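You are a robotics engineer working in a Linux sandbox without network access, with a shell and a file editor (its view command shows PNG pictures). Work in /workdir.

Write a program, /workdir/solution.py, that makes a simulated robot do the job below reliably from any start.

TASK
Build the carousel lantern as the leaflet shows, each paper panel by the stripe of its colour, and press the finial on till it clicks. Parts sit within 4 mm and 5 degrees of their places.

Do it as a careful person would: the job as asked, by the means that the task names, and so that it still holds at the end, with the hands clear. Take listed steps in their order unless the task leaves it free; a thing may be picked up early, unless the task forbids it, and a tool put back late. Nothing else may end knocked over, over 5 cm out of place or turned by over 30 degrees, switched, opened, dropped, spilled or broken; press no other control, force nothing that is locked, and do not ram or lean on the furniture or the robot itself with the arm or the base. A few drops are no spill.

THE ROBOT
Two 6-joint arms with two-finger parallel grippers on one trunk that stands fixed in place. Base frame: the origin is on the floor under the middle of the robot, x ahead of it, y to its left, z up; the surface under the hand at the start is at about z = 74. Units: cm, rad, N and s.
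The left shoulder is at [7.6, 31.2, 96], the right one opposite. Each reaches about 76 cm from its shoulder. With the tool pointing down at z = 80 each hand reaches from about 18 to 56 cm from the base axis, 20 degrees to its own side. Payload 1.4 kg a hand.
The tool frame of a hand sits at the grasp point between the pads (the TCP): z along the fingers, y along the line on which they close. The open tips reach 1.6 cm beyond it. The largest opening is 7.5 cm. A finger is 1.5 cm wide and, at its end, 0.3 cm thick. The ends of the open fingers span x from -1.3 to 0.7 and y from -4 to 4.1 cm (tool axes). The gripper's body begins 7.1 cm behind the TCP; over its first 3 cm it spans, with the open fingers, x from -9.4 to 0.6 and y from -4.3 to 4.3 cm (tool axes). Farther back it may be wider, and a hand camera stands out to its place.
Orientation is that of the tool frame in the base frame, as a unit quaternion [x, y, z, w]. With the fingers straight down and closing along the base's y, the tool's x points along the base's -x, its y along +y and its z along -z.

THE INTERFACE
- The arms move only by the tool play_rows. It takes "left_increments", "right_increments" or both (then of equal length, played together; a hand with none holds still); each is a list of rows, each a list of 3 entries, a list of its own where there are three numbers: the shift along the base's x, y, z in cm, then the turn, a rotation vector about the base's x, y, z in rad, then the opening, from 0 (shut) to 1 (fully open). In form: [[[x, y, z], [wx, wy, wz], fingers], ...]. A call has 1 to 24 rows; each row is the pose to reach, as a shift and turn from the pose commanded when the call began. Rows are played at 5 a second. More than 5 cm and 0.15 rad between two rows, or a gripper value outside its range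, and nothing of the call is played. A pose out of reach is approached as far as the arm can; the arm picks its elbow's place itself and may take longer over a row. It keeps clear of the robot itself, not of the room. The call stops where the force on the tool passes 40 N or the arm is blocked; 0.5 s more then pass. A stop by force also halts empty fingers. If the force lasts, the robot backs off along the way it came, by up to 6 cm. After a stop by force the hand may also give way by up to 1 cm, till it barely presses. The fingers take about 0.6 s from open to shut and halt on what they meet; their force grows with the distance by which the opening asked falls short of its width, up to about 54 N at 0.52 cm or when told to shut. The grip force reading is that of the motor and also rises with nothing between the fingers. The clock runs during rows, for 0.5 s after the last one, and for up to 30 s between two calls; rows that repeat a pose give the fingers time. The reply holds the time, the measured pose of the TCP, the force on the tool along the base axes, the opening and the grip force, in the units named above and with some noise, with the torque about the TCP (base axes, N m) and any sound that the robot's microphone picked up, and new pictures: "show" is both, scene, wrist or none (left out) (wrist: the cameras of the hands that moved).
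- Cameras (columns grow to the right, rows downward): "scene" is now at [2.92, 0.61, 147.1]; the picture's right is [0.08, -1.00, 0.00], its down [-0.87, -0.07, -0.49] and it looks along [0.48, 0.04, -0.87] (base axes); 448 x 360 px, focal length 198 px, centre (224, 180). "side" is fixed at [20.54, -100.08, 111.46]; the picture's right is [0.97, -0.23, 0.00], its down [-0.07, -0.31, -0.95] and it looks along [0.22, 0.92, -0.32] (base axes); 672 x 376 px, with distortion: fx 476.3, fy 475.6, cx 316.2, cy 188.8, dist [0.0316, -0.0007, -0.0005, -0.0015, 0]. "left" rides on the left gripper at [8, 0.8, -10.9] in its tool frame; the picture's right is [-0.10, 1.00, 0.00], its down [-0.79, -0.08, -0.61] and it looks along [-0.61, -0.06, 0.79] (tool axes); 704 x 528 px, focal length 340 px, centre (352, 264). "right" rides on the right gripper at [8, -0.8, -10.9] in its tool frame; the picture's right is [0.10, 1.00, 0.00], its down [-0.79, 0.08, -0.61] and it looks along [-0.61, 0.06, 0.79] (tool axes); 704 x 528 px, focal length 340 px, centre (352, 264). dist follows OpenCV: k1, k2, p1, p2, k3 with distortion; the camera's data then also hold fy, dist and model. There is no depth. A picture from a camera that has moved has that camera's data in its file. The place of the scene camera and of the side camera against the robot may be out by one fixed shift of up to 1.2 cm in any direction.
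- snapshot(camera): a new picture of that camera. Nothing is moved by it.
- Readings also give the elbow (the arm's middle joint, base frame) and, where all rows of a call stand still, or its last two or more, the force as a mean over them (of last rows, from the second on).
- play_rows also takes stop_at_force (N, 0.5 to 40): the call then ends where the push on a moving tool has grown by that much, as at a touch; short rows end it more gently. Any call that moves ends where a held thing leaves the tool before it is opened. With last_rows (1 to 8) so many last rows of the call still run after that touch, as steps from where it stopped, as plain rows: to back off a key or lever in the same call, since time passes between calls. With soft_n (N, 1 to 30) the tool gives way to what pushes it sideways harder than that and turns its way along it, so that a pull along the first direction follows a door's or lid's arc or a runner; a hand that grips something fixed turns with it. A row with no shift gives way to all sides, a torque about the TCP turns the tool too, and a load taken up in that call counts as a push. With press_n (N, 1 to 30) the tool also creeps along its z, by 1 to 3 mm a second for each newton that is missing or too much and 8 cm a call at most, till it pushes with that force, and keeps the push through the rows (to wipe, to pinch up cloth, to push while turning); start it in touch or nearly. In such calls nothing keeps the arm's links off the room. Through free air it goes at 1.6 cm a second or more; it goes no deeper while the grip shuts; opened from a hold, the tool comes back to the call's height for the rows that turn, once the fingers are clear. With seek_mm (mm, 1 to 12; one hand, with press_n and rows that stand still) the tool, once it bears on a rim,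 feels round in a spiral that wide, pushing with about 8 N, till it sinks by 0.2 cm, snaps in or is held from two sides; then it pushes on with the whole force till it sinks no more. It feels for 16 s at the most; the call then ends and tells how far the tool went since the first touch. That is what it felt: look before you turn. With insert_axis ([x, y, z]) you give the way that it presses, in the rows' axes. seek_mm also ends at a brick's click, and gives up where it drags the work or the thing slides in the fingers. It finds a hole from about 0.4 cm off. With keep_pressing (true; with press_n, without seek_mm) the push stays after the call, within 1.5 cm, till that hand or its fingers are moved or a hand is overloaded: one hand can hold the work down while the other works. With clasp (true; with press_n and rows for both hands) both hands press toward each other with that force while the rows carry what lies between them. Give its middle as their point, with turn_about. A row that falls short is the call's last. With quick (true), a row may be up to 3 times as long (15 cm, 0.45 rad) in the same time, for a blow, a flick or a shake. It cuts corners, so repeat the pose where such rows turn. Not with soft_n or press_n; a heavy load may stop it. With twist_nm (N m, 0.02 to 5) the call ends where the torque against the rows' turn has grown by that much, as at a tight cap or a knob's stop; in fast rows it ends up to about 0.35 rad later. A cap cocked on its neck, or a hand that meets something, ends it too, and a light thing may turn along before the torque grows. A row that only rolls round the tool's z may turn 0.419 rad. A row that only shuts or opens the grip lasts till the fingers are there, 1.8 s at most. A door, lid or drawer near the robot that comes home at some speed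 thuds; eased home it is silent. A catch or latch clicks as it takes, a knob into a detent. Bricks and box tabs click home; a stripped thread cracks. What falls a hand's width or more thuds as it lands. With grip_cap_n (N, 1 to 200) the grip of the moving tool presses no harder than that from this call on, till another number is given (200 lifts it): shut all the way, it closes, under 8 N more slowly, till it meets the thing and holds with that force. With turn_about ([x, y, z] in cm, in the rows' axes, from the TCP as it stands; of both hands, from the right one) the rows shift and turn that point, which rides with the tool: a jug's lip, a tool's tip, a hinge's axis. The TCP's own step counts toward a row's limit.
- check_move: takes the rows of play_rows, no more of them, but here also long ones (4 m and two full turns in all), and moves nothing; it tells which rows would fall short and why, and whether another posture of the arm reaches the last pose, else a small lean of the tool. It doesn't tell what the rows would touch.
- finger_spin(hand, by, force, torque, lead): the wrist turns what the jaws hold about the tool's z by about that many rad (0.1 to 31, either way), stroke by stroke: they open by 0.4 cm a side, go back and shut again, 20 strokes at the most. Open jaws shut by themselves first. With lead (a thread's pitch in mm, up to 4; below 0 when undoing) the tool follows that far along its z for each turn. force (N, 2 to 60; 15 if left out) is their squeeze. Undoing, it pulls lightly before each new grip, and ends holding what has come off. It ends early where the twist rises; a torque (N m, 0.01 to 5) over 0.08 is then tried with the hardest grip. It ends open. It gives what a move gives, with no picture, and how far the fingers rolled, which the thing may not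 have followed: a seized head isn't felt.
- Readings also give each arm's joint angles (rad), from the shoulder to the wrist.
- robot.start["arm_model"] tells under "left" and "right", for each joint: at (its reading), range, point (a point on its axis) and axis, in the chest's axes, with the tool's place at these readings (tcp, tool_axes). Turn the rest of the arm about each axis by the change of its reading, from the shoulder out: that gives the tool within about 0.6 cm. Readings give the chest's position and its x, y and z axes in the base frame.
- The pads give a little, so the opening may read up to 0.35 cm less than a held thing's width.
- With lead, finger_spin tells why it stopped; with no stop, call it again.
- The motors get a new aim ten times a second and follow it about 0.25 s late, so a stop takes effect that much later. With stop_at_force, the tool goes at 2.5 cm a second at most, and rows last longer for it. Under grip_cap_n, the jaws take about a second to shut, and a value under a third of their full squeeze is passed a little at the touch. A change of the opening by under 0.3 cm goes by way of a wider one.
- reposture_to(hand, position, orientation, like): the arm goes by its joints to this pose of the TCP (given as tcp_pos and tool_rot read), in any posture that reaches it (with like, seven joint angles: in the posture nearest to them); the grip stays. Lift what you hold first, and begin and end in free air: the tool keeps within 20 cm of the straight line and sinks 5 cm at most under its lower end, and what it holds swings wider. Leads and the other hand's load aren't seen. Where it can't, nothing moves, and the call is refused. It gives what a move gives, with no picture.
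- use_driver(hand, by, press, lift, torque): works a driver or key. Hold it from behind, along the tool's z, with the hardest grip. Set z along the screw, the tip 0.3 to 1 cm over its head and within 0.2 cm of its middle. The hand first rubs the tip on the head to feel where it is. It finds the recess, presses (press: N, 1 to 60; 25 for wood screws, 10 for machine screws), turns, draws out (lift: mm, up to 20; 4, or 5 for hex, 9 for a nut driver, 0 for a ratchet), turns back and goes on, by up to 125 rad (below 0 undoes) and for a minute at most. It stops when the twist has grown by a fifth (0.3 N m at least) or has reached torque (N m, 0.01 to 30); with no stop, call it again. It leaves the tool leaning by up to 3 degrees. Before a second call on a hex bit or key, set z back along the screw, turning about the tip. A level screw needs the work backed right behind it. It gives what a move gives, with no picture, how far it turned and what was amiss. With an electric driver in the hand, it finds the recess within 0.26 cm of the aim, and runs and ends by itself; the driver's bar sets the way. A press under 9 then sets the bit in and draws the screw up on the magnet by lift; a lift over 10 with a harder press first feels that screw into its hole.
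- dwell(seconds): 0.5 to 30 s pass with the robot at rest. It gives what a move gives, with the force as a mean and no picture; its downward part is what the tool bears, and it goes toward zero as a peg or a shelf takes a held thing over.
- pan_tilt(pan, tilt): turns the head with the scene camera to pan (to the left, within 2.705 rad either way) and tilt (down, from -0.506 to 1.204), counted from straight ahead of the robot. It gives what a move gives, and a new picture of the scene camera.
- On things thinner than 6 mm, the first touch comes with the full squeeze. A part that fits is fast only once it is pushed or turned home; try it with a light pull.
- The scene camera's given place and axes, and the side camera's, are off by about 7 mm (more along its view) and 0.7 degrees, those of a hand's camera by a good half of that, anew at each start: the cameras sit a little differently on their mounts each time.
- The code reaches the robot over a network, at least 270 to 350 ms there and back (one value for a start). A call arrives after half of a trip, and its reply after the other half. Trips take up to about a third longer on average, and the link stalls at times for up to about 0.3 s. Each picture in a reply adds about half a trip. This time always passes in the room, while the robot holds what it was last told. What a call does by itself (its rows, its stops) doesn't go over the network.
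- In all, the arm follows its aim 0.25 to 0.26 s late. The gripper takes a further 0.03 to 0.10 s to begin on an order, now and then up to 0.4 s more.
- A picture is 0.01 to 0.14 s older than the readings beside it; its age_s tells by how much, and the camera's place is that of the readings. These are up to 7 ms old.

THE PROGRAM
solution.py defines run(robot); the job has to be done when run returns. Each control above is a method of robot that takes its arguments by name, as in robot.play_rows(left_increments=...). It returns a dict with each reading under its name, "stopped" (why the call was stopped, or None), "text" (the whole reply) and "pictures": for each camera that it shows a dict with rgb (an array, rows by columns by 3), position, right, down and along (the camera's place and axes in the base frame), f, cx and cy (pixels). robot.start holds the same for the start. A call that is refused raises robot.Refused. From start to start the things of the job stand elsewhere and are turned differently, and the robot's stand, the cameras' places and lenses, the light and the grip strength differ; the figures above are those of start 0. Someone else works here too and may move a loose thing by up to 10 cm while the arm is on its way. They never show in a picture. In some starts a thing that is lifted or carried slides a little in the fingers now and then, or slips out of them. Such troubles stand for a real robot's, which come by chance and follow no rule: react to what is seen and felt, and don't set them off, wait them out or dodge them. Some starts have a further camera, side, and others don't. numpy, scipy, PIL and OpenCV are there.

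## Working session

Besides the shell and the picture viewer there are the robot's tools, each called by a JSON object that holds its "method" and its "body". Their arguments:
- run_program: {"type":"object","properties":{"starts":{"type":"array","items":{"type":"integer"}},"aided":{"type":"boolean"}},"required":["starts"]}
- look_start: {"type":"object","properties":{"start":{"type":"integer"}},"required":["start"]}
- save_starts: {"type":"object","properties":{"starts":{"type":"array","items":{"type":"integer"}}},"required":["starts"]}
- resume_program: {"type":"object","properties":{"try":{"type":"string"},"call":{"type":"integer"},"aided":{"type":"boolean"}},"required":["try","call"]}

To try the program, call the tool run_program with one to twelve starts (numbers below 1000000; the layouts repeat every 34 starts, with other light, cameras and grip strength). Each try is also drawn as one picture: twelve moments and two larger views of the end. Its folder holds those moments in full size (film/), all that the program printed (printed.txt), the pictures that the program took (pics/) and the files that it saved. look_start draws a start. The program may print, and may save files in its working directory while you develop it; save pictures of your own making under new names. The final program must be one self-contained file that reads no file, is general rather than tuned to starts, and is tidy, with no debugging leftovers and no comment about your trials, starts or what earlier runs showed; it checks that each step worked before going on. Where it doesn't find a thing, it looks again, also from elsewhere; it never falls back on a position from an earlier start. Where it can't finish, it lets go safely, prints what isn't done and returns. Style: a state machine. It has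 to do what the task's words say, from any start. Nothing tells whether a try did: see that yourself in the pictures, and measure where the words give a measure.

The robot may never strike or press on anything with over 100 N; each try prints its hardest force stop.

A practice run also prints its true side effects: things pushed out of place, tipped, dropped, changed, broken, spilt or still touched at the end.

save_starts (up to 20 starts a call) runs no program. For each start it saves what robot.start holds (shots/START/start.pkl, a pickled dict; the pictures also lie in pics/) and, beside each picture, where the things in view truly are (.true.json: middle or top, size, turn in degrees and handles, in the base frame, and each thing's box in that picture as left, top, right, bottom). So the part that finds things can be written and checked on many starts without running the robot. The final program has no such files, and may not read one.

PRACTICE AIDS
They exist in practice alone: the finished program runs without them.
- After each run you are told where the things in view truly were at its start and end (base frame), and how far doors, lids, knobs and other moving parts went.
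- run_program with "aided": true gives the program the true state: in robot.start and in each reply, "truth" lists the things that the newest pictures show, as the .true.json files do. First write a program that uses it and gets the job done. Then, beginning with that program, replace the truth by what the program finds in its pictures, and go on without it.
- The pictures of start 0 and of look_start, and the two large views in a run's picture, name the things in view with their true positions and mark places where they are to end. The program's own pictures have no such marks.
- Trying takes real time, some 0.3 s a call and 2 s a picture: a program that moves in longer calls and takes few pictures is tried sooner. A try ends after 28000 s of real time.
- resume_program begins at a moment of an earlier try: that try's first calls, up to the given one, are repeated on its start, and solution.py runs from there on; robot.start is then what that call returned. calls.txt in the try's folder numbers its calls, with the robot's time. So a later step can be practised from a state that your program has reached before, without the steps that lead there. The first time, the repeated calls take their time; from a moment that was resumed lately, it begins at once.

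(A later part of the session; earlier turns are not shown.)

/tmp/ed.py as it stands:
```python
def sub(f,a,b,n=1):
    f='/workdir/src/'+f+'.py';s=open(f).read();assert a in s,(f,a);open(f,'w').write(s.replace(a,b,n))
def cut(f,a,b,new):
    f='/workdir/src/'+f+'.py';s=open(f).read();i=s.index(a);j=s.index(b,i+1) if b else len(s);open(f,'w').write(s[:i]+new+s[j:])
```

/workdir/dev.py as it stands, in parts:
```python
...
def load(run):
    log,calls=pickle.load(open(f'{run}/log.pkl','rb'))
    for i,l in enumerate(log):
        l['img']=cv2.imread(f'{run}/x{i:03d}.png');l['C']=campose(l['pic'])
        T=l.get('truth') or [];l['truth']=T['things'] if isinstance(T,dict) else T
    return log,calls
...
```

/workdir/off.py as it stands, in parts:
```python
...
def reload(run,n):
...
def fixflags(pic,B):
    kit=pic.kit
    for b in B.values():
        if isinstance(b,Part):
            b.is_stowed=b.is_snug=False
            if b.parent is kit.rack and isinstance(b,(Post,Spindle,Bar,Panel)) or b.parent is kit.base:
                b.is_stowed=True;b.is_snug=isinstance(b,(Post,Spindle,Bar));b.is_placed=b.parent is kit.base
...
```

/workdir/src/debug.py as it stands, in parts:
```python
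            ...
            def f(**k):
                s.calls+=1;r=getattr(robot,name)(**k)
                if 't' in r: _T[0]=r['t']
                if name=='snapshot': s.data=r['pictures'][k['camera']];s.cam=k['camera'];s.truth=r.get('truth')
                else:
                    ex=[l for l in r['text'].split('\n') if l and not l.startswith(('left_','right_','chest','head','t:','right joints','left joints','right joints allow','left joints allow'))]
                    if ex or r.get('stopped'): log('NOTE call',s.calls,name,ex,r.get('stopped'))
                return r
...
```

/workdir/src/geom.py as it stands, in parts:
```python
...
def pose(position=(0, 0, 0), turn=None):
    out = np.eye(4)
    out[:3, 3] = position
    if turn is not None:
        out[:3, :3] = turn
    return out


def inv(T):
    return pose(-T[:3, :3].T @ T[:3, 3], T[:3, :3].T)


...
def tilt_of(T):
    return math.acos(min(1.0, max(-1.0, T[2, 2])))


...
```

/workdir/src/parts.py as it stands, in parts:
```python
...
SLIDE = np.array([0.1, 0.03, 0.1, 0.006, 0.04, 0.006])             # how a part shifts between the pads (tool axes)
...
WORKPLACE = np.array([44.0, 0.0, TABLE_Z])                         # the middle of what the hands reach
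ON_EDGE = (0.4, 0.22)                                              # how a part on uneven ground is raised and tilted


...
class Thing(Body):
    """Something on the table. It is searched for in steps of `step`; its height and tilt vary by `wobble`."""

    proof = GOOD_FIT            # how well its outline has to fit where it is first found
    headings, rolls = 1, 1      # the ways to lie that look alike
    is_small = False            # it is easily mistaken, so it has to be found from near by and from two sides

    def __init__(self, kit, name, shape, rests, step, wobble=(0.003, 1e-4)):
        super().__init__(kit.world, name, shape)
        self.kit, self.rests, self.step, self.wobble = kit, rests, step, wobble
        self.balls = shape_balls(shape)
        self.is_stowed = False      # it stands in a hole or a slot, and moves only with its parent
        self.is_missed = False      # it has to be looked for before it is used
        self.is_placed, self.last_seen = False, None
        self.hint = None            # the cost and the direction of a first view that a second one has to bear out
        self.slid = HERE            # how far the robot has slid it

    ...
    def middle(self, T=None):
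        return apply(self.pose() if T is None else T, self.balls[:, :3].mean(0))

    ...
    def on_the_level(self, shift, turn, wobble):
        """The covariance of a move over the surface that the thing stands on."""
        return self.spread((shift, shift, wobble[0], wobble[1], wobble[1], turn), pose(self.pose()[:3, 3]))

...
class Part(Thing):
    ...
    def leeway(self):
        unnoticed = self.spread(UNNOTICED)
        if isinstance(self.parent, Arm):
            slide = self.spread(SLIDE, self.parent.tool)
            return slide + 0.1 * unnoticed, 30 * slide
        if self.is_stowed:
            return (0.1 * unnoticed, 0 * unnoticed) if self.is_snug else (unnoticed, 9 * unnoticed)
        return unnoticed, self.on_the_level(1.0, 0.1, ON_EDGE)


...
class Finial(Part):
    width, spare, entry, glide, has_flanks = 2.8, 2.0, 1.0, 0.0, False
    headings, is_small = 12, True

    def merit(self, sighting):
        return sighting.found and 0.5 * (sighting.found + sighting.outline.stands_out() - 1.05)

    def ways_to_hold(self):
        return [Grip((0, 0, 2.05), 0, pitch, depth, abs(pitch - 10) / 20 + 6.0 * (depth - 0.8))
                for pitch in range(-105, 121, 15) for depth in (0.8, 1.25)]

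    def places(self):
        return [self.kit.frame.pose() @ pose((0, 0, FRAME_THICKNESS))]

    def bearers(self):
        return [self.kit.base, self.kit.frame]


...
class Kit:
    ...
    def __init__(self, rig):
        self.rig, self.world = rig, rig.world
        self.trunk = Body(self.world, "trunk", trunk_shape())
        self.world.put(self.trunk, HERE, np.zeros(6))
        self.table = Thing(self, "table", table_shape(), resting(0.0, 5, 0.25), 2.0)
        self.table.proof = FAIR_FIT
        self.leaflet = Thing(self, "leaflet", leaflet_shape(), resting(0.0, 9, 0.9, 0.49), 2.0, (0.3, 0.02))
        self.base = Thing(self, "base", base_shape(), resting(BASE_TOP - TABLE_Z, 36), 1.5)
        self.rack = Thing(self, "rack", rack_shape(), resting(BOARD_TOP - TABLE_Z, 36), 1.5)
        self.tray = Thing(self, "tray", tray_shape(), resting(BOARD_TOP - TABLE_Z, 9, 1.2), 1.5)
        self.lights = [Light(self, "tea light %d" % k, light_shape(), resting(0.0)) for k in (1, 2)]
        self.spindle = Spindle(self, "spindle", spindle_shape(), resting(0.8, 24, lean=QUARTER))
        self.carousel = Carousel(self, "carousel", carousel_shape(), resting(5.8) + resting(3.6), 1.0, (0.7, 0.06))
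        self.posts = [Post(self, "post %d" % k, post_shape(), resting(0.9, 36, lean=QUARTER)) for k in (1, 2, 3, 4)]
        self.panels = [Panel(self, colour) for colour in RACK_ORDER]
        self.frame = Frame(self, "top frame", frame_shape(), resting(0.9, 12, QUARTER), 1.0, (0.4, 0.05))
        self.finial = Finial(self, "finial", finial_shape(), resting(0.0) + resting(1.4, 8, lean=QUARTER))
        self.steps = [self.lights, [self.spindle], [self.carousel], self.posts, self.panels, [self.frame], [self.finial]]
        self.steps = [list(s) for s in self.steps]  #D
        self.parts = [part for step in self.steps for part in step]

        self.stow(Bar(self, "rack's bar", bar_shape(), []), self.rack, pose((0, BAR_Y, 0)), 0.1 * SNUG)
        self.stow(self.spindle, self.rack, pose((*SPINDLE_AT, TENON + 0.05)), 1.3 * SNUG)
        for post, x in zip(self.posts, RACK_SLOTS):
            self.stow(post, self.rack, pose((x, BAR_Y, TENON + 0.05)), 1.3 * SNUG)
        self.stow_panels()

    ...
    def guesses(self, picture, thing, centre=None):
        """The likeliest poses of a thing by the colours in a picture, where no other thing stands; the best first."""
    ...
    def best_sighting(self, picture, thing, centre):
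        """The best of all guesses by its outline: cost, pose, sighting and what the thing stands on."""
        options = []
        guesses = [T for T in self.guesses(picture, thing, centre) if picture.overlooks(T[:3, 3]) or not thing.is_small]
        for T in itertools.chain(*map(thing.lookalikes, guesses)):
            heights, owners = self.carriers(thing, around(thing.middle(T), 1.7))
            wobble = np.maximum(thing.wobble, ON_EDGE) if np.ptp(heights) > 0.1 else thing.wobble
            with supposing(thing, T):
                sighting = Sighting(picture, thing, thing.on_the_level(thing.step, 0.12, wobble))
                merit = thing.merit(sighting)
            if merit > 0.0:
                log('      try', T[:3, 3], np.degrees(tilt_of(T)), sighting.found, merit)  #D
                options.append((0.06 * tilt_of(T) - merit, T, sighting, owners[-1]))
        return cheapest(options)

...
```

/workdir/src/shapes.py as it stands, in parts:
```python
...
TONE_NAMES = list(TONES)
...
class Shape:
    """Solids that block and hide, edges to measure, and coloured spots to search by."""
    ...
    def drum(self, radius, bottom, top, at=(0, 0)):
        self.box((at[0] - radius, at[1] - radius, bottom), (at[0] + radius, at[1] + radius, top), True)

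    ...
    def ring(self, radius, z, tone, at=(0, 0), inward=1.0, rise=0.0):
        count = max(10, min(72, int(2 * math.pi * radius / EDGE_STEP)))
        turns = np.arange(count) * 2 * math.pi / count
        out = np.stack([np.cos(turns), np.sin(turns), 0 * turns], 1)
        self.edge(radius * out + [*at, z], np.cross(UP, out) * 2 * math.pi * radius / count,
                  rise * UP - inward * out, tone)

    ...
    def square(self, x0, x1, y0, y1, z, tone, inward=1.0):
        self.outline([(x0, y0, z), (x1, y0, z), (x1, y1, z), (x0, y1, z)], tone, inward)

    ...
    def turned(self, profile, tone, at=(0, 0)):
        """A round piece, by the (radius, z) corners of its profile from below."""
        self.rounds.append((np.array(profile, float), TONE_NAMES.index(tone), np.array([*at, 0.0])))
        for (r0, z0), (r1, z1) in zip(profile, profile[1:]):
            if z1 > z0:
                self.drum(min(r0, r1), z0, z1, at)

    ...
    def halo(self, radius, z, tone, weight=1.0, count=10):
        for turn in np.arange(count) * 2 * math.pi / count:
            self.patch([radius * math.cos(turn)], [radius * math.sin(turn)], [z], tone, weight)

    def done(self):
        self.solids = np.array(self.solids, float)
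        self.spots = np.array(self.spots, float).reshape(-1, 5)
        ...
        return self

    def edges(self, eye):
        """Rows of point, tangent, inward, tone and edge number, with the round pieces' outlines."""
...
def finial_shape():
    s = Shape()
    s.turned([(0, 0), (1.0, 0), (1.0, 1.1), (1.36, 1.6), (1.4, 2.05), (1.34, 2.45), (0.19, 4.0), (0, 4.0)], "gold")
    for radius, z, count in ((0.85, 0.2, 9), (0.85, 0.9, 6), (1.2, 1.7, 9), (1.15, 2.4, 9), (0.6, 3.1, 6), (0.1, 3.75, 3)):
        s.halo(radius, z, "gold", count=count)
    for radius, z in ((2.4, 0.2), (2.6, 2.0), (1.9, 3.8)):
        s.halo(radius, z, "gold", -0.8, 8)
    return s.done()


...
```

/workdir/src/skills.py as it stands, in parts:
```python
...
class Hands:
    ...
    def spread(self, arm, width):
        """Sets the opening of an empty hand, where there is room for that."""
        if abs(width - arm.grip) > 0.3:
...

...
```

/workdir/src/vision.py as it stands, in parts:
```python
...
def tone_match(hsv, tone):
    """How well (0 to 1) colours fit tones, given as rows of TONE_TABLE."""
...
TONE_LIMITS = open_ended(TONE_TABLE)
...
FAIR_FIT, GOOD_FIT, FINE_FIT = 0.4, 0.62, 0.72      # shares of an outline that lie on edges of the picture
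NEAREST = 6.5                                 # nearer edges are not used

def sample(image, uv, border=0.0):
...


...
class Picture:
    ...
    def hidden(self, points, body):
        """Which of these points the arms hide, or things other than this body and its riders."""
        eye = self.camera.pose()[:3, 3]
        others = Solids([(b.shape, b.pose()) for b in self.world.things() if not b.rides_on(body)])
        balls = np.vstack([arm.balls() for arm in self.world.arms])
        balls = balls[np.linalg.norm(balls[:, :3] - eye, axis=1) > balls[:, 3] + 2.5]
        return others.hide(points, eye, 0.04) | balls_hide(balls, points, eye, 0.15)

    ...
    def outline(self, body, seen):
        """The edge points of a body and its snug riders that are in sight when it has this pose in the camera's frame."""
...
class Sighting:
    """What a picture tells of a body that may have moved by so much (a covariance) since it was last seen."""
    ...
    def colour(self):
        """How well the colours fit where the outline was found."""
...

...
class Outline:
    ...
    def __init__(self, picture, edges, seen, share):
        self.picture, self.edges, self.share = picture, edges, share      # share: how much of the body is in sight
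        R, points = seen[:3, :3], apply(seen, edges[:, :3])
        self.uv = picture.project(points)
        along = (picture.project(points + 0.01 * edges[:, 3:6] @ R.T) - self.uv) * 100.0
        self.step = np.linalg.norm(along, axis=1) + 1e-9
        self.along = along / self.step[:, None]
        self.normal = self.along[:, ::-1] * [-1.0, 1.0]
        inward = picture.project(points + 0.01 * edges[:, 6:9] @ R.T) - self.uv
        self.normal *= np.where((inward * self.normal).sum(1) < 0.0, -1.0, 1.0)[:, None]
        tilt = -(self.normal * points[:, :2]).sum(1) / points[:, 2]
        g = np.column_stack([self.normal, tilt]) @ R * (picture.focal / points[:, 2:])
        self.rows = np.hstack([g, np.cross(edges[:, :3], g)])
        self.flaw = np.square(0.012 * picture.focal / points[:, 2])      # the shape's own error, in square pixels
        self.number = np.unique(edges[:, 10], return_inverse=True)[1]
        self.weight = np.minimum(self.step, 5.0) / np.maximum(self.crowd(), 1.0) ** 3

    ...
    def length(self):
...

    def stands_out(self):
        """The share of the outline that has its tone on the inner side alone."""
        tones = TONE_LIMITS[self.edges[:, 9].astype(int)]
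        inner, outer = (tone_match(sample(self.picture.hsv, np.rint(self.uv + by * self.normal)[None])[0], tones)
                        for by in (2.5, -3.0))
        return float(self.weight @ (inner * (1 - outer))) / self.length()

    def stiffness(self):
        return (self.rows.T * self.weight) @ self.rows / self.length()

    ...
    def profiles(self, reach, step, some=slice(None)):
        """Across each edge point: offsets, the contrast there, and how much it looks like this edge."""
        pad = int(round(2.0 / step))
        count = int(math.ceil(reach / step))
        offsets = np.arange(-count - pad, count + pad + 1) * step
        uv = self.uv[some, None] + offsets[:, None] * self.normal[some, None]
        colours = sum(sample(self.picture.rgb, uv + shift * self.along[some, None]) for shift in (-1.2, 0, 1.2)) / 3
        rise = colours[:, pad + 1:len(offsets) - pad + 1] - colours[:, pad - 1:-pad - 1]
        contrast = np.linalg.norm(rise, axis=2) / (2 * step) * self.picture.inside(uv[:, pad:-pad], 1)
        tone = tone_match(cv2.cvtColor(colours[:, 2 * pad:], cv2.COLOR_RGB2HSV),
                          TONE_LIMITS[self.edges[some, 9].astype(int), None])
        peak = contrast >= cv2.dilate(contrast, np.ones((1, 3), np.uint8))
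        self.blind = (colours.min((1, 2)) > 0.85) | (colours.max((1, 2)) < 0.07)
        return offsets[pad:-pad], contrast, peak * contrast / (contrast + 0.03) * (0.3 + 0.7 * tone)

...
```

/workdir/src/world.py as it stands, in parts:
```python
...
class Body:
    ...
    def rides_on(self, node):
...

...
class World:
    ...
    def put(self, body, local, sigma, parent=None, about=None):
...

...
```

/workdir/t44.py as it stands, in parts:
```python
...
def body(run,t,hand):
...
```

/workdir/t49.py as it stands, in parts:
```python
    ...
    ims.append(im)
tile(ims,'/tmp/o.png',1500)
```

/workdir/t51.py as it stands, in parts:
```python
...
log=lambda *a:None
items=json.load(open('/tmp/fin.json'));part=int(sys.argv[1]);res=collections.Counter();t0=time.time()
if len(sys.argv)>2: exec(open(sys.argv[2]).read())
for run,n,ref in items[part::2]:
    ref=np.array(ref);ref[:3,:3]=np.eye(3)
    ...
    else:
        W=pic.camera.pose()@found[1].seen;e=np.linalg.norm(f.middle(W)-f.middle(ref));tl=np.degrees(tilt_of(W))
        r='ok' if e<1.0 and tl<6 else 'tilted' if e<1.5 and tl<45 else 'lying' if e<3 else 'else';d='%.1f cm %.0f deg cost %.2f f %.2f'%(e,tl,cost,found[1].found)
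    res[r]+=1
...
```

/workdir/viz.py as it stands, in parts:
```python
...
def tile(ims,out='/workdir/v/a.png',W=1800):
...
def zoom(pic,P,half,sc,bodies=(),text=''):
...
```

```bash
cd /workdir; export OMP_NUM_THREADS=1 OPENBLAS_NUM_THREADS=1; cat ed.py; cat > /tmp/e1.py <<'E'
exec(open('/workdir/ed.py').read())
sub('parts',"""ON_EDGE = (0.4, 0.22)                                              # how a part on uneven ground is raised and tilted
""","")
sub('parts',"""    is_small = False            # it is easily mistaken, so it has to be found from near by and from two sides
""","""    is_small = False            # it is easily mistaken, so it has to be found from near by and from two sides
    on_edge = (0.4, 0.22)       # how it is raised and tilted on uneven ground
    lure = 1.0                  # colours that fit better than this are worth another look
""")
sub('parts',"self.on_the_level(1.0, 0.1, ON_EDGE)","self.on_the_level(1.0, 0.1, self.on_edge)")
sub('parts',"np.maximum(thing.wobble, ON_EDGE)","np.maximum(thing.wobble, thing.on_edge)")
sub('parts',"""    headings, is_small = 12, True
""","""    headings, is_small, on_edge, lure = 12, True, (0.35, 0.03), 0.42
""")
E
python /tmp/e1.py; sed -i "s/r='ok' if e<1.0 and tl<6/r='ok' if e<(1.2 if n>5 else 3.5) and tl<6/; s/for run,n,ref in items\[part::2\]:/for run,n,ref in [i for i in items if i[1]<200][part::2]:/" t51.py; python t51.py 0 > /tmp/a0 & python t51.py 1 > /tmp/a1; wait; cat /tmp/a0 /tmp/a1
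```

```text
def sub(f,a,b,n=1):
    f='/workdir/src/'+f+'.py';s=open(f).read();assert a in s,(f,a);open(f,'w').write(s.replace(a,b,n))
def cut(f,a,b,new):
    f='/workdir/src/'+f+'.py';s=open(f).read();i=s.index(a);j=s.index(b,i+1) if b else len(s);open(f,'w').write(s[:i]+new+s[j:])
014_start10 11 none 
014_start5 3 none 
015_start13 9 none 
015_start13 11 none 
015_start15 9 none 
015_start16 10 none 
015_start19 2 none 
015_start19 16 none 
015_start19 34 none 
015_start20 9 none 
015_start24 16 else 14.2 cm 90 deg cost 0.08 f 0.56
015_start9 12 tilted 0.9 cm 7 deg cost -0.13 f 0.53
{'ok': 43, 'none': 10, 'else': 1, 'tilted': 1} 86.252206325531
014_start10 2 lying 2.7 cm 90 deg cost -0.03 f 0.67
015_start13 4 lying 1.3 cm 90 deg cost -0.05 f 0.74
015_start13 10 none 
015_start13 12 none 
015_start15 10 none 
015_start16 9 else 28.6 cm 90 deg cost -0.07 f 0.52
015_start19 19 none 
015_start19 37 lying 2.3 cm 3 deg cost -0.27 f 0.69
015_start21 13 none 
015_start22 2 none 
015_start24 23 tilted 1.3 cm 1 deg cost -0.03 f 0.49
015_start24 25 none 
015_start24 35 lying 1.7 cm 90 deg cost 0.09 f 0.50
{'lying': 4, 'ok': 42, 'none': 7, 'else': 1, 'tilted': 1} 85.32508087158203
```

```bash
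cd /workdir; export OMP_NUM_THREADS=1 OPENBLAS_NUM_THREADS=1; cat > /tmp/v1.py <<'E'
def finial_shape():
    s = Shape()
    s.turned([(0, 0), (1.0, 0), (1.0, 1.1), (1.37, 1.6), (1.4, 2.05), (1.37, 2.45), (0.19, 4.0), (0, 4.0)], "gold")
    for radius, z in ((1.14, 2.75), (0.87, 3.1), (0.56, 3.5)):
        s.drum(radius, 2.45, z)
    s.ring(1.38, 2.45, "gold")
    for radius, z, count in ((0.85, 0.2, 9), (0.85, 0.9, 6), (1.2, 1.7, 9), (1.15, 2.4, 9), (0.6, 3.1, 6), (0.1, 3.75, 3)):
        s.halo(radius, z, "gold", count=count)
    for radius, z in ((2.4, 0.2), (2.6, 2.0), (1.9, 3.8)):
        s.halo(radius, z, "gold", -0.8, 8)
    return s.done()
E
cat > t52.py <<'E'
exec(open('off.py').read())
log=lambda *a:None
if sys.argv[1]!='-': exec(open(sys.argv[1]).read())
ims=[]
for a in sys.argv[2:]:
    run,n=a.split(':')
    pic,B=reload(run,int(n));fixflags(pic,B);kit=pic.kit;f=B['finial'];T=f.pose()
    ss=[Sighting(pic,f,f.spread(2*SLIDE,f.parent.tool)) for k in range(4)]
    for s in ss: print(a,'%.2f'%s.found,(inv(f.parent.tool)@pic.camera.pose()@s.seen)[:3,3]-f.local[:3,3],end=' | ')
    print()
    kit.world.put(f,pic.camera.pose()@ss[0].seen,np.zeros(6))
    d=np.linalg.norm(ss[0].seen[:3,3]);h=int(2.3*340/d)
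    ims.append(zoom(pic,f.middle(),h,180/h,[f],n))
tile(ims,'/tmp/o.png',1500)
E
python t52.py - 015_21:360 015_21:346 015_21:377 015_21:440 015_15:367 015_15:371;python t52.py /tmp/v1.py 015_21:360 015_21:346 015_21:377 015_21:440 015_15:367 015_15:371 015_21:359 015_21:376
```

```text
015_21:360 0.67 [-0.011  0.019  0.037] | 015_21:360 0.61 [-0.005  0.02   0.009] | 015_21:360 0.64 [ 0.023  0.026 -0.022] | 015_21:360 0.62 [-0.04   0.027 -0.048] | 
015_21:346 0.73 [ 0.053 -0.041  0.131] | 015_21:346 0.76 [-0.078 -0.045  0.105] | 015_21:346 0.72 [-0.077 -0.04   0.093] | 015_21:346 0.72 [ 0.013 -0.028  0.077] | 
015_21:377 0.73 [-0.047 -0.023  0.119] | 015_21:377 0.78 [-0.108 -0.024  0.106] | 015_21:377 0.76 [-0.118 -0.027  0.114] | 015_21:377 0.75 [-0.046 -0.018  0.112] | 
015_21:440 0.69 [-0.001  0.058  0.012] | 015_21:440 0.77 [-0.042  0.021  0.084] | 015_21:440 0.79 [-0.043  0.023  0.086] | 015_21:440 0.72 [-0.151  0.02   0.019] | 
015_15:367 0.69 [ 0.137 -0.01  -0.122] | 015_15:367 0.66 [ 0.126 -0.015 -0.13 ] | 015_15:367 0.66 [ 0.138 -0.012 -0.138] | 015_15:367 0.67 [ 0.134 -0.016 -0.135] | 
015_15:371 0.48 [ 0.058 -0.024 -0.081] | 015_15:371 0.49 [ 0.067 -0.018 -0.074] | 015_15:371 0.49 [ 0.027 -0.027 -0.072] | 015_15:371 0.50 [ 0.067 -0.018 -0.073] | 
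015_21:360 0.76 [-0.129  0.013  0.004] | 015_21:360 0.69 [-0.006  0.029  0.034] | 015_21:360 0.76 [-0.148  0.002  0.   ] | 015_21:360 0.67 [ 0.028  0.057 -0.01 ] | Traceback (most recent call last):
  File "/workdir/t52.py", line 9, in <module>
    for s in ss: print(a,'%.2f'%s.found,(inv(f.parent.tool)@pic.camera.pose()@s.seen)[:3,3]-f.local[:3,3],end=' | ')
                                         ~~~~~~~~~~~~~~~~~~~~~~~~~~~~~~~~~~~~^~~~~~~
ValueError: matmul: Input operand 1 does not have enough dimensions (has 0, gufunc core with signature (n?,k),(k,m?)->(n?,m?) requires 1)
```

View /tmp/o.png

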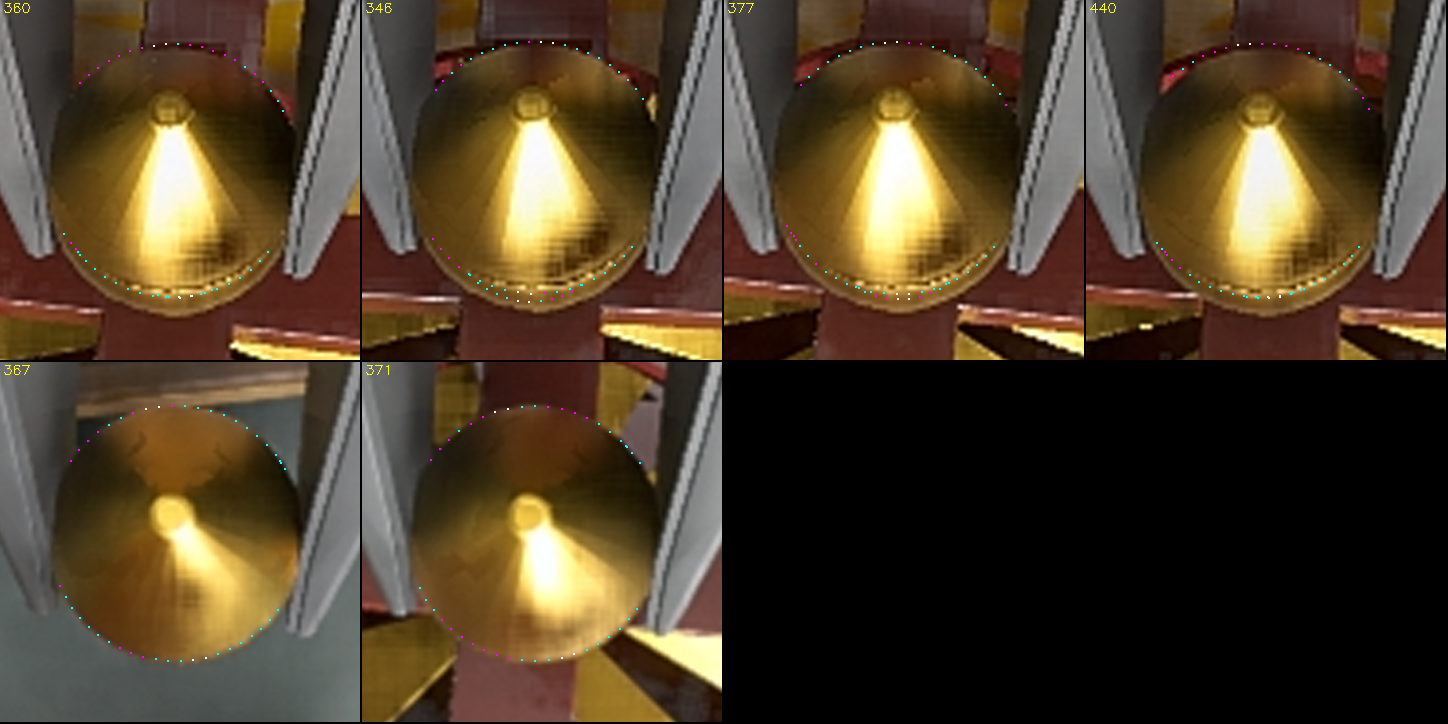

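```bash
cd /workdir; export OMP_NUM_THREADS=1 OPENBLAS_NUM_THREADS=1; cat > /tmp/v1.py <<'E'
def finial_shape():
    s = Shape()
    s.turned([(0, 0), (1.0, 0), (1.0, 1.1), (1.39, 1.58), (1.39, 2.47), (0.19, 4.0), (0, 4.0)], "gold")
    s.ring(0.2, 4.0, "gold")
    for radius, z, count in ((0.85, 0.2, 9), (0.85, 0.9, 6), (1.2, 1.7, 9), (1.15, 2.4, 9), (0.6, 3.1, 6), (0.1, 3.75, 3)):
        s.halo(radius, z, "gold", count=count)
    for radius, z in ((2.4, 0.2), (2.6, 2.0), (1.9, 3.8)):
        s.halo(radius, z, "gold", -0.8, 8)
    return s.done()
E
python t52.py /tmp/v1.py 015_21:360 015_21:346 015_21:377 015_21:440 015_15:367 015_15:371 015_21:359 015_21:376
```

```text
015_21:360 0.60 [-0.117  0.018  0.042] | 015_21:360 0.63 [-0.11   0.034  0.13 ] | 015_21:360 0.58 [-0.118  0.019  0.08 ] | 015_21:360 0.66 [-0.119  0.031  0.105] | 
015_21:346 0.87 [ 0.253 -0.049  0.01 ] | 015_21:346 0.90 [ 0.253 -0.058  0.01 ] | 015_21:346 0.84 [ 0.254 -0.057  0.009] | 015_21:346 0.91 [ 0.256 -0.062  0.01 ] | 
015_21:377 0.59 [-0.208  0.01   0.137] | 015_21:377 0.53 [-0.137  0.027  0.1  ] | 015_21:377 0.54 [-0.127  0.026  0.093] | 015_21:377 0.58 [-0.158  0.021  0.139] | 
015_21:440 0.59 [-0.18   0.032  0.214] | 015_21:440 0.55 [-0.17   0.038  0.237] | 015_21:440 0.62 [-0.056  0.059  0.144] | 015_21:440 0.61 [-0.153  0.027  0.056] | 
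015_15:367 0.67 [ 0.019 -0.013  0.028] | 015_15:367 0.70 [ 0.012 -0.001  0.023] | 015_15:367 0.69 [ 0.02  -0.019  0.032] | 015_15:367 0.67 [ 0.012 -0.012  0.026] | 
015_15:371 0.51 [0.029 0.019 0.015] | 015_15:371 0.50 [0.026 0.014 0.018] | 015_15:371 0.50 [0.027 0.021 0.019] | 015_15:371 0.50 [0.026 0.013 0.021] | 
015_21:359 0.78 [ 0.156 -0.037 -0.016] | 015_21:359 0.78 [ 0.152 -0.038 -0.014] | 015_21:359 0.80 [ 0.157 -0.037 -0.015] | 015_21:359 0.77 [ 0.161 -0.043 -0.012] | 
015_21:376 0.61 [-0.015  0.001 -0.067] | 015_21:376 0.75 [ 0.169  0.002 -0.014] | 015_21:376 0.58 [-0.016  0.    -0.07 ] | 015_21:376 0.62 [-0.014  0.001 -0.07 ] | 
```

View /tmp/o.png

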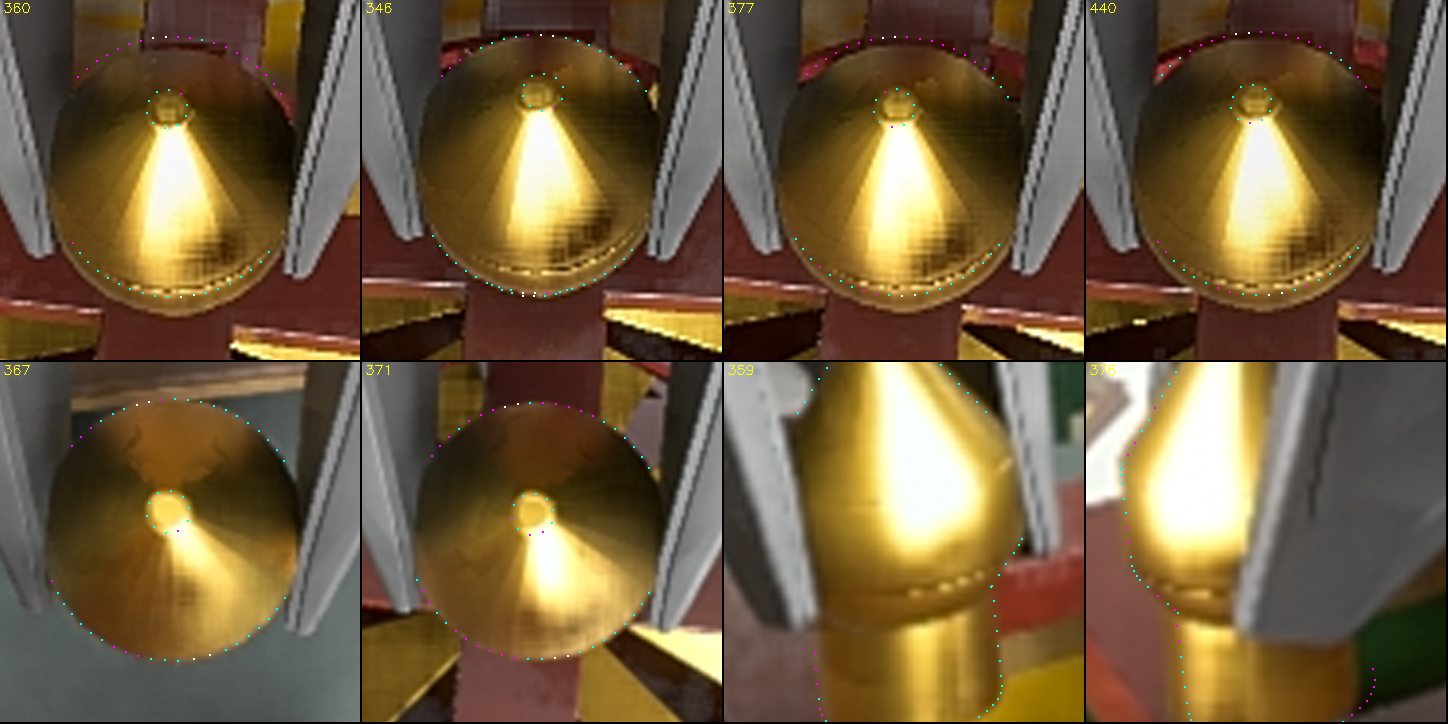

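```bash
cd /workdir; export OMP_NUM_THREADS=1 OPENBLAS_NUM_THREADS=1; grep -n '"gold"' src/shapes.py | cut -c1-140; cat > /tmp/e2.py <<'E'
exec(open('/workdir/ed.py').read())
sub('vision',"""        tone = tone_match(cv2.cvtColor(colours[:, 2 * pad:], cv2.COLOR_RGB2HSV),
                          TONE_LIMITS[self.edges[some, 9].astype(int), None])
""","""        tones = self.edges[some, 9, None].astype(int)
        fits = tone_match(cv2.cvtColor(colours, cv2.COLOR_RGB2HSV), TONE_LIMITS[tones])
        tone = (0.3 + 0.7 * fits[:, 2 * pad:]) * (1.0 - 0.7 * fits[:, :-2 * pad] * (tones == SEAMED))
""")
sub('vision',"(contrast + 0.03) * (0.3 + 0.7 * tone)","(contrast + 0.03) * tone")
sub('vision',"NEAREST = 6.5 ","SEAMED = TONE_NAMES.index(\"gold\")             # an edge with this tone on both sides is only a seam\nNEAREST = 6.5 ")
sub('shapes',"""(1.36, 1.6), (1.4, 2.05), (1.34, 2.45), (0.19, 4.0), (0, 4.0)], "gold")
""","""(1.39, 1.58), (1.39, 2.47), (0.19, 4.0), (0, 4.0)], "gold")
    s.ring(0.19, 4.0, "any")
""")
E
python /tmp/e2.py; python t52.py - 015_21:360 015_21:346 015_21:377 015_21:440 015_15:367 015_15:371 015_21:359 015_21:376 | sed 's/015_//g';  python t51.py 0 > /tmp/a0 & python t51.py 1 > /tmp/a1; wait; cat /tmp/a0 /tmp/a1
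```

```text
13:    "gold": (45, 11, 0.62, 1.0, 0.18, 1.0),
293:    s.turned([(0, 0), (1.0, 0), (1.0, 1.1), (1.36, 1.6), (1.4, 2.05), (1.34, 2.45), (0.19, 4.0), (0, 4.0)], "gold")
295:        s.halo(radius, z, "gold", count=count)
297:        s.halo(radius, z, "gold", -0.8, 8)
21:360 0.73 [0.262 0.005 0.01 ] | 21:360 0.75 [0.259 0.007 0.009] | 21:360 0.71 [0.243 0.004 0.002] | 21:360 0.76 [0.264 0.004 0.007] | 
21:346 0.90 [ 0.247 -0.063  0.004] | 21:346 0.90 [ 0.252 -0.058  0.007] | 21:346 0.91 [ 0.256 -0.061  0.008] | 21:346 0.91 [ 0.253 -0.061  0.01 ] | 
21:377 0.80 [ 0.173 -0.042  0.002] | 21:377 0.74 [ 0.175 -0.028  0.017] | 21:377 0.76 [ 0.187 -0.024  0.01 ] | 21:377 0.74 [ 0.146 -0.023 -0.   ] | 
21:440 0.86 [ 0.221  0.    -0.002] | 21:440 0.81 [ 0.218  0.002 -0.007] | 21:440 0.82 [ 0.213 -0.001 -0.006] | 21:440 0.86 [ 0.212 -0.001 -0.026] | 
15:367 0.69 [-0.009 -0.001  0.011] | 15:367 0.68 [-0.009  0.03   0.009] | 15:367 0.67 [ 0.028 -0.015  0.03 ] | 15:367 0.70 [ 0.012 -0.024  0.023] | 
15:371 0.44 [ 0.03  -0.016  0.107] | 15:371 0.46 [ 0.032 -0.005  0.114] | 15:371 0.43 [ 0.033 -0.005  0.111] | 15:371 0.43 [ 0.035 -0.004  0.1  ] | 
21:359 0.71 [ 0.169 -0.039 -0.011] | 21:359 0.78 [ 0.159 -0.039 -0.013] | 21:359 0.72 [ 0.152 -0.039 -0.013] | 21:359 0.75 [ 0.161 -0.039 -0.013] | 
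21:376 0.76 [ 0.181 -0.006 -0.015] | 21:376 0.76 [ 0.178  0.001 -0.014] | 21:376 0.76 [ 0.181  0.002 -0.012] | 21:376 0.77 [ 0.182 -0.005 -0.014] | 
014_start10 11 none 
014_start10 13 none 
014_start10 15 none 
014_start14 2 lying 0.5 cm 89 deg cost 0.08 f 0.56
015_start13 9 none 
015_start15 9 none 
015_start16 10 none 
015_start17 7 lying 0.4 cm 90 deg cost 0.02 f 0.62
015_start19 2 lying 2.1 cm 89 deg cost -0.08 f 0.80
015_start19 16 none 
015_start19 38 tilted 0.5 cm 11 deg cost -0.16 f 0.84
015_start20 9 none 
015_start22 7 none 
015_start24 16 else 13.9 cm 90 deg cost 0.03 f 0.44
015_start9 12 lying 1.5 cm 93 deg cost 0.01 f 0.56
{'ok': 40, 'none': 9, 'lying': 4, 'tilted': 1, 'else': 1} 83.13687753677368
014_start10 4 lying 0.9 cm 90 deg cost 0.05 f 0.51
014_start10 12 none 
014_start10 14 none 
014_start4 10 lying 1.3 cm 90 deg cost 0.01 f 0.63
015_start11 13 none 
015_start13 4 lying 0.9 cm 90 deg cost -0.03 f 0.67
015_start13 10 none 
015_start15 10 none 
015_start16 9 else 28.6 cm 90 deg cost -0.12 f 0.59
015_start19 17 none 
015_start19 19 none 
015_start22 2 else 5.7 cm 90 deg cost 0.04 f 0.57
015_start24 23 lying 1.7 cm 90 deg cost 0.07 f 0.44
015_start24 25 none 
015_start24 35 none 
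{'ok': 40, 'lying': 4, 'none': 9, 'else': 2} 82.70218563079834
```

```bash
cd /workdir; export OMP_NUM_THREADS=1 OPENBLAS_NUM_THREADS=1; cat > t53.py <<'E'
exec(open('off.py').read())
log=lambda *a:None
items={(r[5:].replace('start',''),n):np.array(ref) for r,n,ref in json.load(open('/tmp/fin.json'))};ims=[]
for a in sys.argv[1:]:
    run,n=a.split(':');n=int(n);ref=items[run,n];ref[:3,:3]=np.eye(3)
    pic,B=reload(run,n);fixflags(pic,B);kit=pic.kit;f=B['finial'];f.parent=None;f.local=None
    G=kit.guesses(pic,f)
    kit.world.put(f,ref,np.zeros(6))
    s=Sighting(pic,f,f.on_the_level(.6,.12,f.wobble))
    print(a,'guess rank',[k for k,T in enumerate(G) if np.linalg.norm(f.middle(T)-f.middle())<2],end=' ')
    if s.seen is not None:
        print('f %.2f out %.2f col %.2f len %.0f'%(s.found,s.outline.stands_out(),s.colour(),s.outline.length()));kit.world.put(f,pic.camera.pose()@s.seen,np.zeros(6))
    else: print()
    d=np.linalg.norm(pic.camera.pose()[:3,3]-ref[:3,3]);h=int(3.2*340/d)
    ims.append(zoom(pic,f.middle(),h,125/h,[f],a))
tile(ims,'/tmp/o.png',1520)
E
python t53.py 014_10:11 014_10:13 014_10:15 014_14:2 015_13:9 015_15:9 015_16:10 015_17:7 015_19:16 015_20:9 015_22:7 015_9:12 015_11:13 015_13:4 014_4:10 015_19:17 015_24:25 015_24:35
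```

```text
014_10:11 guess rank [0, 2] f 0.62 out 0.35 col 0.68 len 180
014_10:13 guess rank [0, 1] f 0.60 out 0.37 col 0.76 len 418
014_10:15 guess rank [0, 1] f 0.51 out 0.38 col 0.77 len 380
014_14:2 guess rank [0, 1] 
015_13:9 guess rank [0, 1] f 0.56 out 0.43 col 0.67 len 139
015_15:9 guess rank [0, 1] f 0.26 out 0.28 col 0.61 len 180
015_16:10 guess rank [0, 1] f 0.30 out 0.31 col 0.67 len 174
015_17:7 guess rank [0, 1] f 0.59 out 0.38 col 0.64 len 149
015_19:16 guess rank [0, 1] f 0.19 out 0.27 col 0.58 len 180
015_20:9 guess rank [0, 1] f 0.63 out 0.40 col 0.73 len 169
015_22:7 guess rank [0, 1] f 0.64 out 0.36 col 0.70 len 219
015_9:12 guess rank [0, 1] f 0.64 out 0.29 col 0.75 len 170
015_11:13 guess rank [0, 1] f 0.23 out 0.28 col 0.60 len 167
015_13:4 guess rank [0, 1] f 0.96 out 0.71 col 0.58 len 71
014_4:10 guess rank [0, 1] f 0.76 out 0.37 col 0.72 len 137
015_19:17 guess rank [0, 1] f 0.27 out 0.24 col 0.57 len 229
015_24:25 guess rank [0, 1] f 0.73 out 0.35 col 0.63 len 174
015_24:35 guess rank [0, 1] f 0.57 out 0.32 col 0.64 len 186
```

View /tmp/o.png

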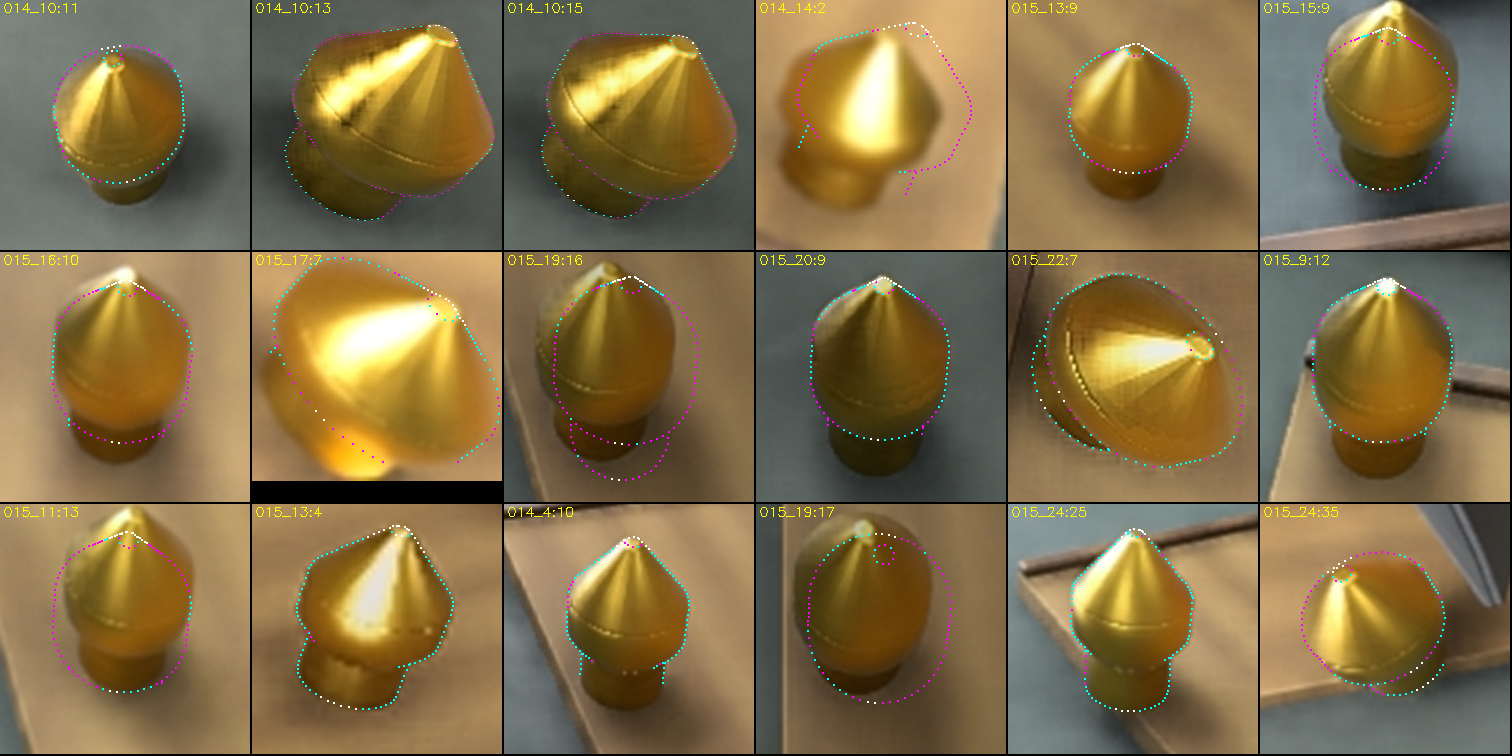

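```bash
cd /workdir; export OMP_NUM_THREADS=1 OPENBLAS_NUM_THREADS=1; grep -n "class Body" -A50 src/world.py | head -70; grep -n "def things" -A5 src/world.py; grep -n "def tray_shape" -A14 src/shapes.py
```

```text
8:class Body:
9-    """A thing with an uncertain pose, which rides with its parent."""
10-
11-    def __init__(self, world, name, shape=None):
12-        self.world, self.name, self.shape = world, name, shape
13-        self.parent, self.local = None, None
14-        self.is_snug = False      # it sits so firmly in its parent that the two are measured as one
15-        self.slots = world.reserve(self, 6)
16-
17-    def pose(self):
18-        return self.local if self.parent is None else self.parent.pose() @ self.local
19-
20-    def jacobian(self):
21-        J = np.zeros((6, STATE_SIZE)) if self.parent is None else self.parent.jacobian()
22-        J[:, self.slots] += adjoint(self.pose())
23-        return J
24-
25-    def correct(self, step):
26-        if self.local is not None:
27-            self.local = self.local @ screw(step[self.slots])
28-
29-    def is_known(self):
30-        return self.local is not None and (not isinstance(self.parent, Body) or self.parent.is_known())
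31-
32-    def rides_on(self, node):
33-        return self is node or self.parent is node or (isinstance(self.parent, Body) and self.parent.rides_on(node))
34-
35-    def family(self):
36-        """The body and all that rides on it, each with its pose in the body's frame."""
37-        riders = [n for n in self.world.nodes if isinstance(n, Body) and n.parent is self and n.local is not None]
38-        return [(self, HERE)] + [(b, rider.local @ T) for rider in riders for b, T in rider.family()]
39-
40-    def spread(self, sigma, about=None):
41-        """The covariance, in the body's axes, of shifts and turns along the axes of a pose, or its own."""
42-        A = np.eye(6) if about is None else adjoint(inv(self.pose()) @ about)
43-        return (A * np.square(sigma)) @ A.T
44-
45-
46-class World:
47-    """One Kalman filter over the errors of both arms, their cameras and all things."""
48-
49-    def __init__(self):
50-        self.covariance = np.zeros((STATE_SIZE, STATE_SIZE))
51-        self.nodes, self.arms, self.used = [], [], 0
52-
53-    def reserve(self, node, size):
54-        self.nodes.append(node)
55-        self.used += size
56-        return slice(self.used - size, self.used)
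57-
58-    def things(self):
58:    def things(self):
59-        return [n for n in self.nodes if isinstance(n, Body) and n.shape is not None and n.is_known()]
60-
61-    def put(self, body, local, sigma, parent=None, about=None):
62-        body.parent, body.local, body.is_snug = parent, local, False
63-        self.covariance[body.slots, :] = 0.0
201:def tray_shape():
202-    s = board_shape()
203-    for y in (-11.5, -1.5):
204-        s.block((-9, y - 0.5, 0), (9, y + 0.5, 0.9), "bamboo")
205-    s.turned([(0.3, 0), (0.3, PEG_HEIGHT), (0, PEG_HEIGHT)], "bamboo", PEG_AT)
206-    s.patch(np.linspace(-11, 11, 6), np.linspace(-15, 15, 7), [0], "bamboo", 0.5)
207-    s.patch([-14, 14], np.linspace(-15, 15, 7), [-0.8], "bamboo", -0.7)
208-    s.patch(np.linspace(-11, 11, 6), [-18, 18], [-0.8], "bamboo", -0.7)
209-    return s.done()
210-
211-
212-def post_shape():
213-    """Grooved on its +x and -y faces; the origin is on the shoulder above the tenon."""
214-    s = Shape()
215-    s.block((-0.9, -0.9, 0), (0.9, 0.9, POST_HEIGHT), "bamboo")
```

```bash
cd /workdir; export OMP_NUM_THREADS=1 OPENBLAS_NUM_THREADS=1; cat > /tmp/e3.py <<'E'
exec(open('/workdir/ed.py').read())
sub('vision',"if not b.rides_on(body)])\n        balls = np.vstack([arm","if not b.rides_on(body) and b not in body.floors])\n        balls = np.vstack([arm")
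sub('parts',"    lure = 1.0  ","    floors = ()                 # what it may stand on, and so does not count as hiding its foot\n    lure = 1.0  ")
sub('parts',"        self.steps = [self.lights,","        self.finial.floors = (self.trunk, self.table, self.tray)\n        self.steps = [self.lights,")
cut('vision',"    def stands_out(self):","    def stiffness",'''    def stands_out(self):
        """The share of the outline that has the seamed tone on the inner side alone."""
        inner, outer = (tone_match(sample(self.picture.hsv, np.rint(self.uv + by * self.normal)[None])[0], TONE_LIMITS[SEAMED])
                        for by in (0.27 * self.scale[:, None], -3.0))
        return float(self.weight @ (inner * (1 - outer))) / self.length()

''')
sub('vision',"        self.flaw = np.square(0.012 * picture.focal / points[:, 2])      # the shape's own error, in square pixels\n","        self.scale = picture.focal / points[:, 2]\n        self.flaw = np.square(0.012 * self.scale)      # the shape's own error, in square pixels\n")
E
python /tmp/e3.py; cat > t54.py <<'E'
# all sightings, true and false, with their scores
exec(open('off.py').read())
log=lambda *a:None
items=[i for i in json.load(open('/tmp/fin.json')) if i[1]<200];part=int(sys.argv[1]);rows=[]
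pos={(r,n) for r,n,_ in items};refs={r:ref for r,n,ref in items}
neg=[(r,n,refs[r]) for r in refs for n in (5,6,8,14,20) if (r,n) not in pos]
for run,n,ref in (items+neg)[part::2]:
    ref=np.array(ref);ref[:3,:3]=np.eye(3)
    pic,B=reload(run,n);fixflags(pic,B);kit=pic.kit;f=B['finial'];f.parent=None;f.local=None
    if pic.camera.name=='scene camera': continue
    def merit(s):
        if s.seen is not None:
            W=pic.camera.pose()@s.seen;e=np.linalg.norm(f.middle(W)-f.middle(ref))
            rows.append((run,n,(run,n) in pos,e,np.degrees(tilt_of(f.pose())),np.degrees(tilt_of(W)),s.found,s.outline.stands_out(),s.colour(),s.outline.length(),s.outline.share,s.far))
        return 0.
    f.merit=merit;kit.best_sighting(pic,f,None)
pickle.dump(rows,open(f'/tmp/fr{part}.pkl','wb'))
E
python t54.py 0 & python t54.py 1; wait; cat > t55.py <<'E'
import pickle,numpy as np,collections
R=pickle.load(open('/tmp/fr0.pkl','rb'))+pickle.load(open('/tmp/fr1.pkl','rb'))
G=collections.defaultdict(list)
for r in R: G[r[:3]].append(r[3:])
def ev(m,ly):
    res=collections.Counter()
    for (run,n,p),rs in G.items():
        o=[(ly*(t0>45)-m(f,o,c,far),e,t1) for e,t0,t1,f,o,c,L,sh,far in rs if m(f,o,c,far)>0]
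        if not o: res['none' if p else 'tn']+=1;continue
        _,e,t=min(o)
        res[('ok' if e<(1.2 if n>5 else 3.5) and t<8 else 'pose' if e<3.5 else 'else') if p else ('near' if e<4 else 'FP')]+=1
    return dict(sorted(res.items()))
for th in (.95,1.05,1.15,1.25):
    for ly in (.094,.2): print('f+o',th,ly,ev(lambda f,o,c,far:.5*(f+o-th),ly))
for th in (1.5,1.6,1.7,1.8):
    for ly in (.094,.2): print('f+o+c',th,ly,ev(lambda f,o,c,far:.4*(f+o+c-th),ly))
E
python t55.py
```

```text
f+o 0.95 0.094 {'FP': 10, 'else': 1, 'near': 1, 'none': 1, 'ok': 104, 'pose': 4, 'tn': 1}
f+o 0.95 0.2 {'FP': 10, 'near': 1, 'none': 1, 'ok': 105, 'pose': 4, 'tn': 1}
f+o 1.05 0.094 {'FP': 5, 'else': 1, 'near': 1, 'none': 3, 'ok': 102, 'pose': 4, 'tn': 6}
f+o 1.05 0.2 {'FP': 5, 'near': 1, 'none': 3, 'ok': 103, 'pose': 4, 'tn': 6}
f+o 1.15 0.094 {'FP': 2, 'else': 2, 'near': 1, 'none': 5, 'ok': 100, 'pose': 3, 'tn': 9}
f+o 1.15 0.2 {'FP': 2, 'else': 1, 'near': 1, 'none': 5, 'ok': 101, 'pose': 3, 'tn': 9}
f+o 1.25 0.094 {'FP': 1, 'else': 1, 'near': 1, 'none': 12, 'ok': 94, 'pose': 3, 'tn': 10}
f+o 1.25 0.2 {'FP': 1, 'near': 1, 'none': 12, 'ok': 95, 'pose': 3, 'tn': 10}
f+o+c 1.5 0.094 {'FP': 10, 'else': 1, 'near': 1, 'none': 1, 'ok': 104, 'pose': 4, 'tn': 1}
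f+o+c 1.5 0.2 {'FP': 10, 'near': 1, 'none': 1, 'ok': 106, 'pose': 3, 'tn': 1}
f+o+c 1.6 0.094 {'FP': 8, 'else': 1, 'near': 1, 'none': 1, 'ok': 104, 'pose': 4, 'tn': 3}
f+o+c 1.6 0.2 {'FP': 8, 'near': 1, 'none': 1, 'ok': 105, 'pose': 4, 'tn': 3}
f+o+c 1.7 0.094 {'FP': 5, 'else': 1, 'near': 1, 'none': 3, 'ok': 102, 'pose': 4, 'tn': 6}
f+o+c 1.7 0.2 {'FP': 5, 'near': 1, 'none': 3, 'ok': 103, 'pose': 4, 'tn': 6}
f+o+c 1.8 0.094 {'FP': 5, 'else': 1, 'near': 1, 'none': 5, 'ok': 100, 'pose': 4, 'tn': 6}
f+o+c 1.8 0.2 {'FP': 5, 'near': 1, 'none': 5, 'ok': 101, 'pose': 4, 'tn': 6}
```

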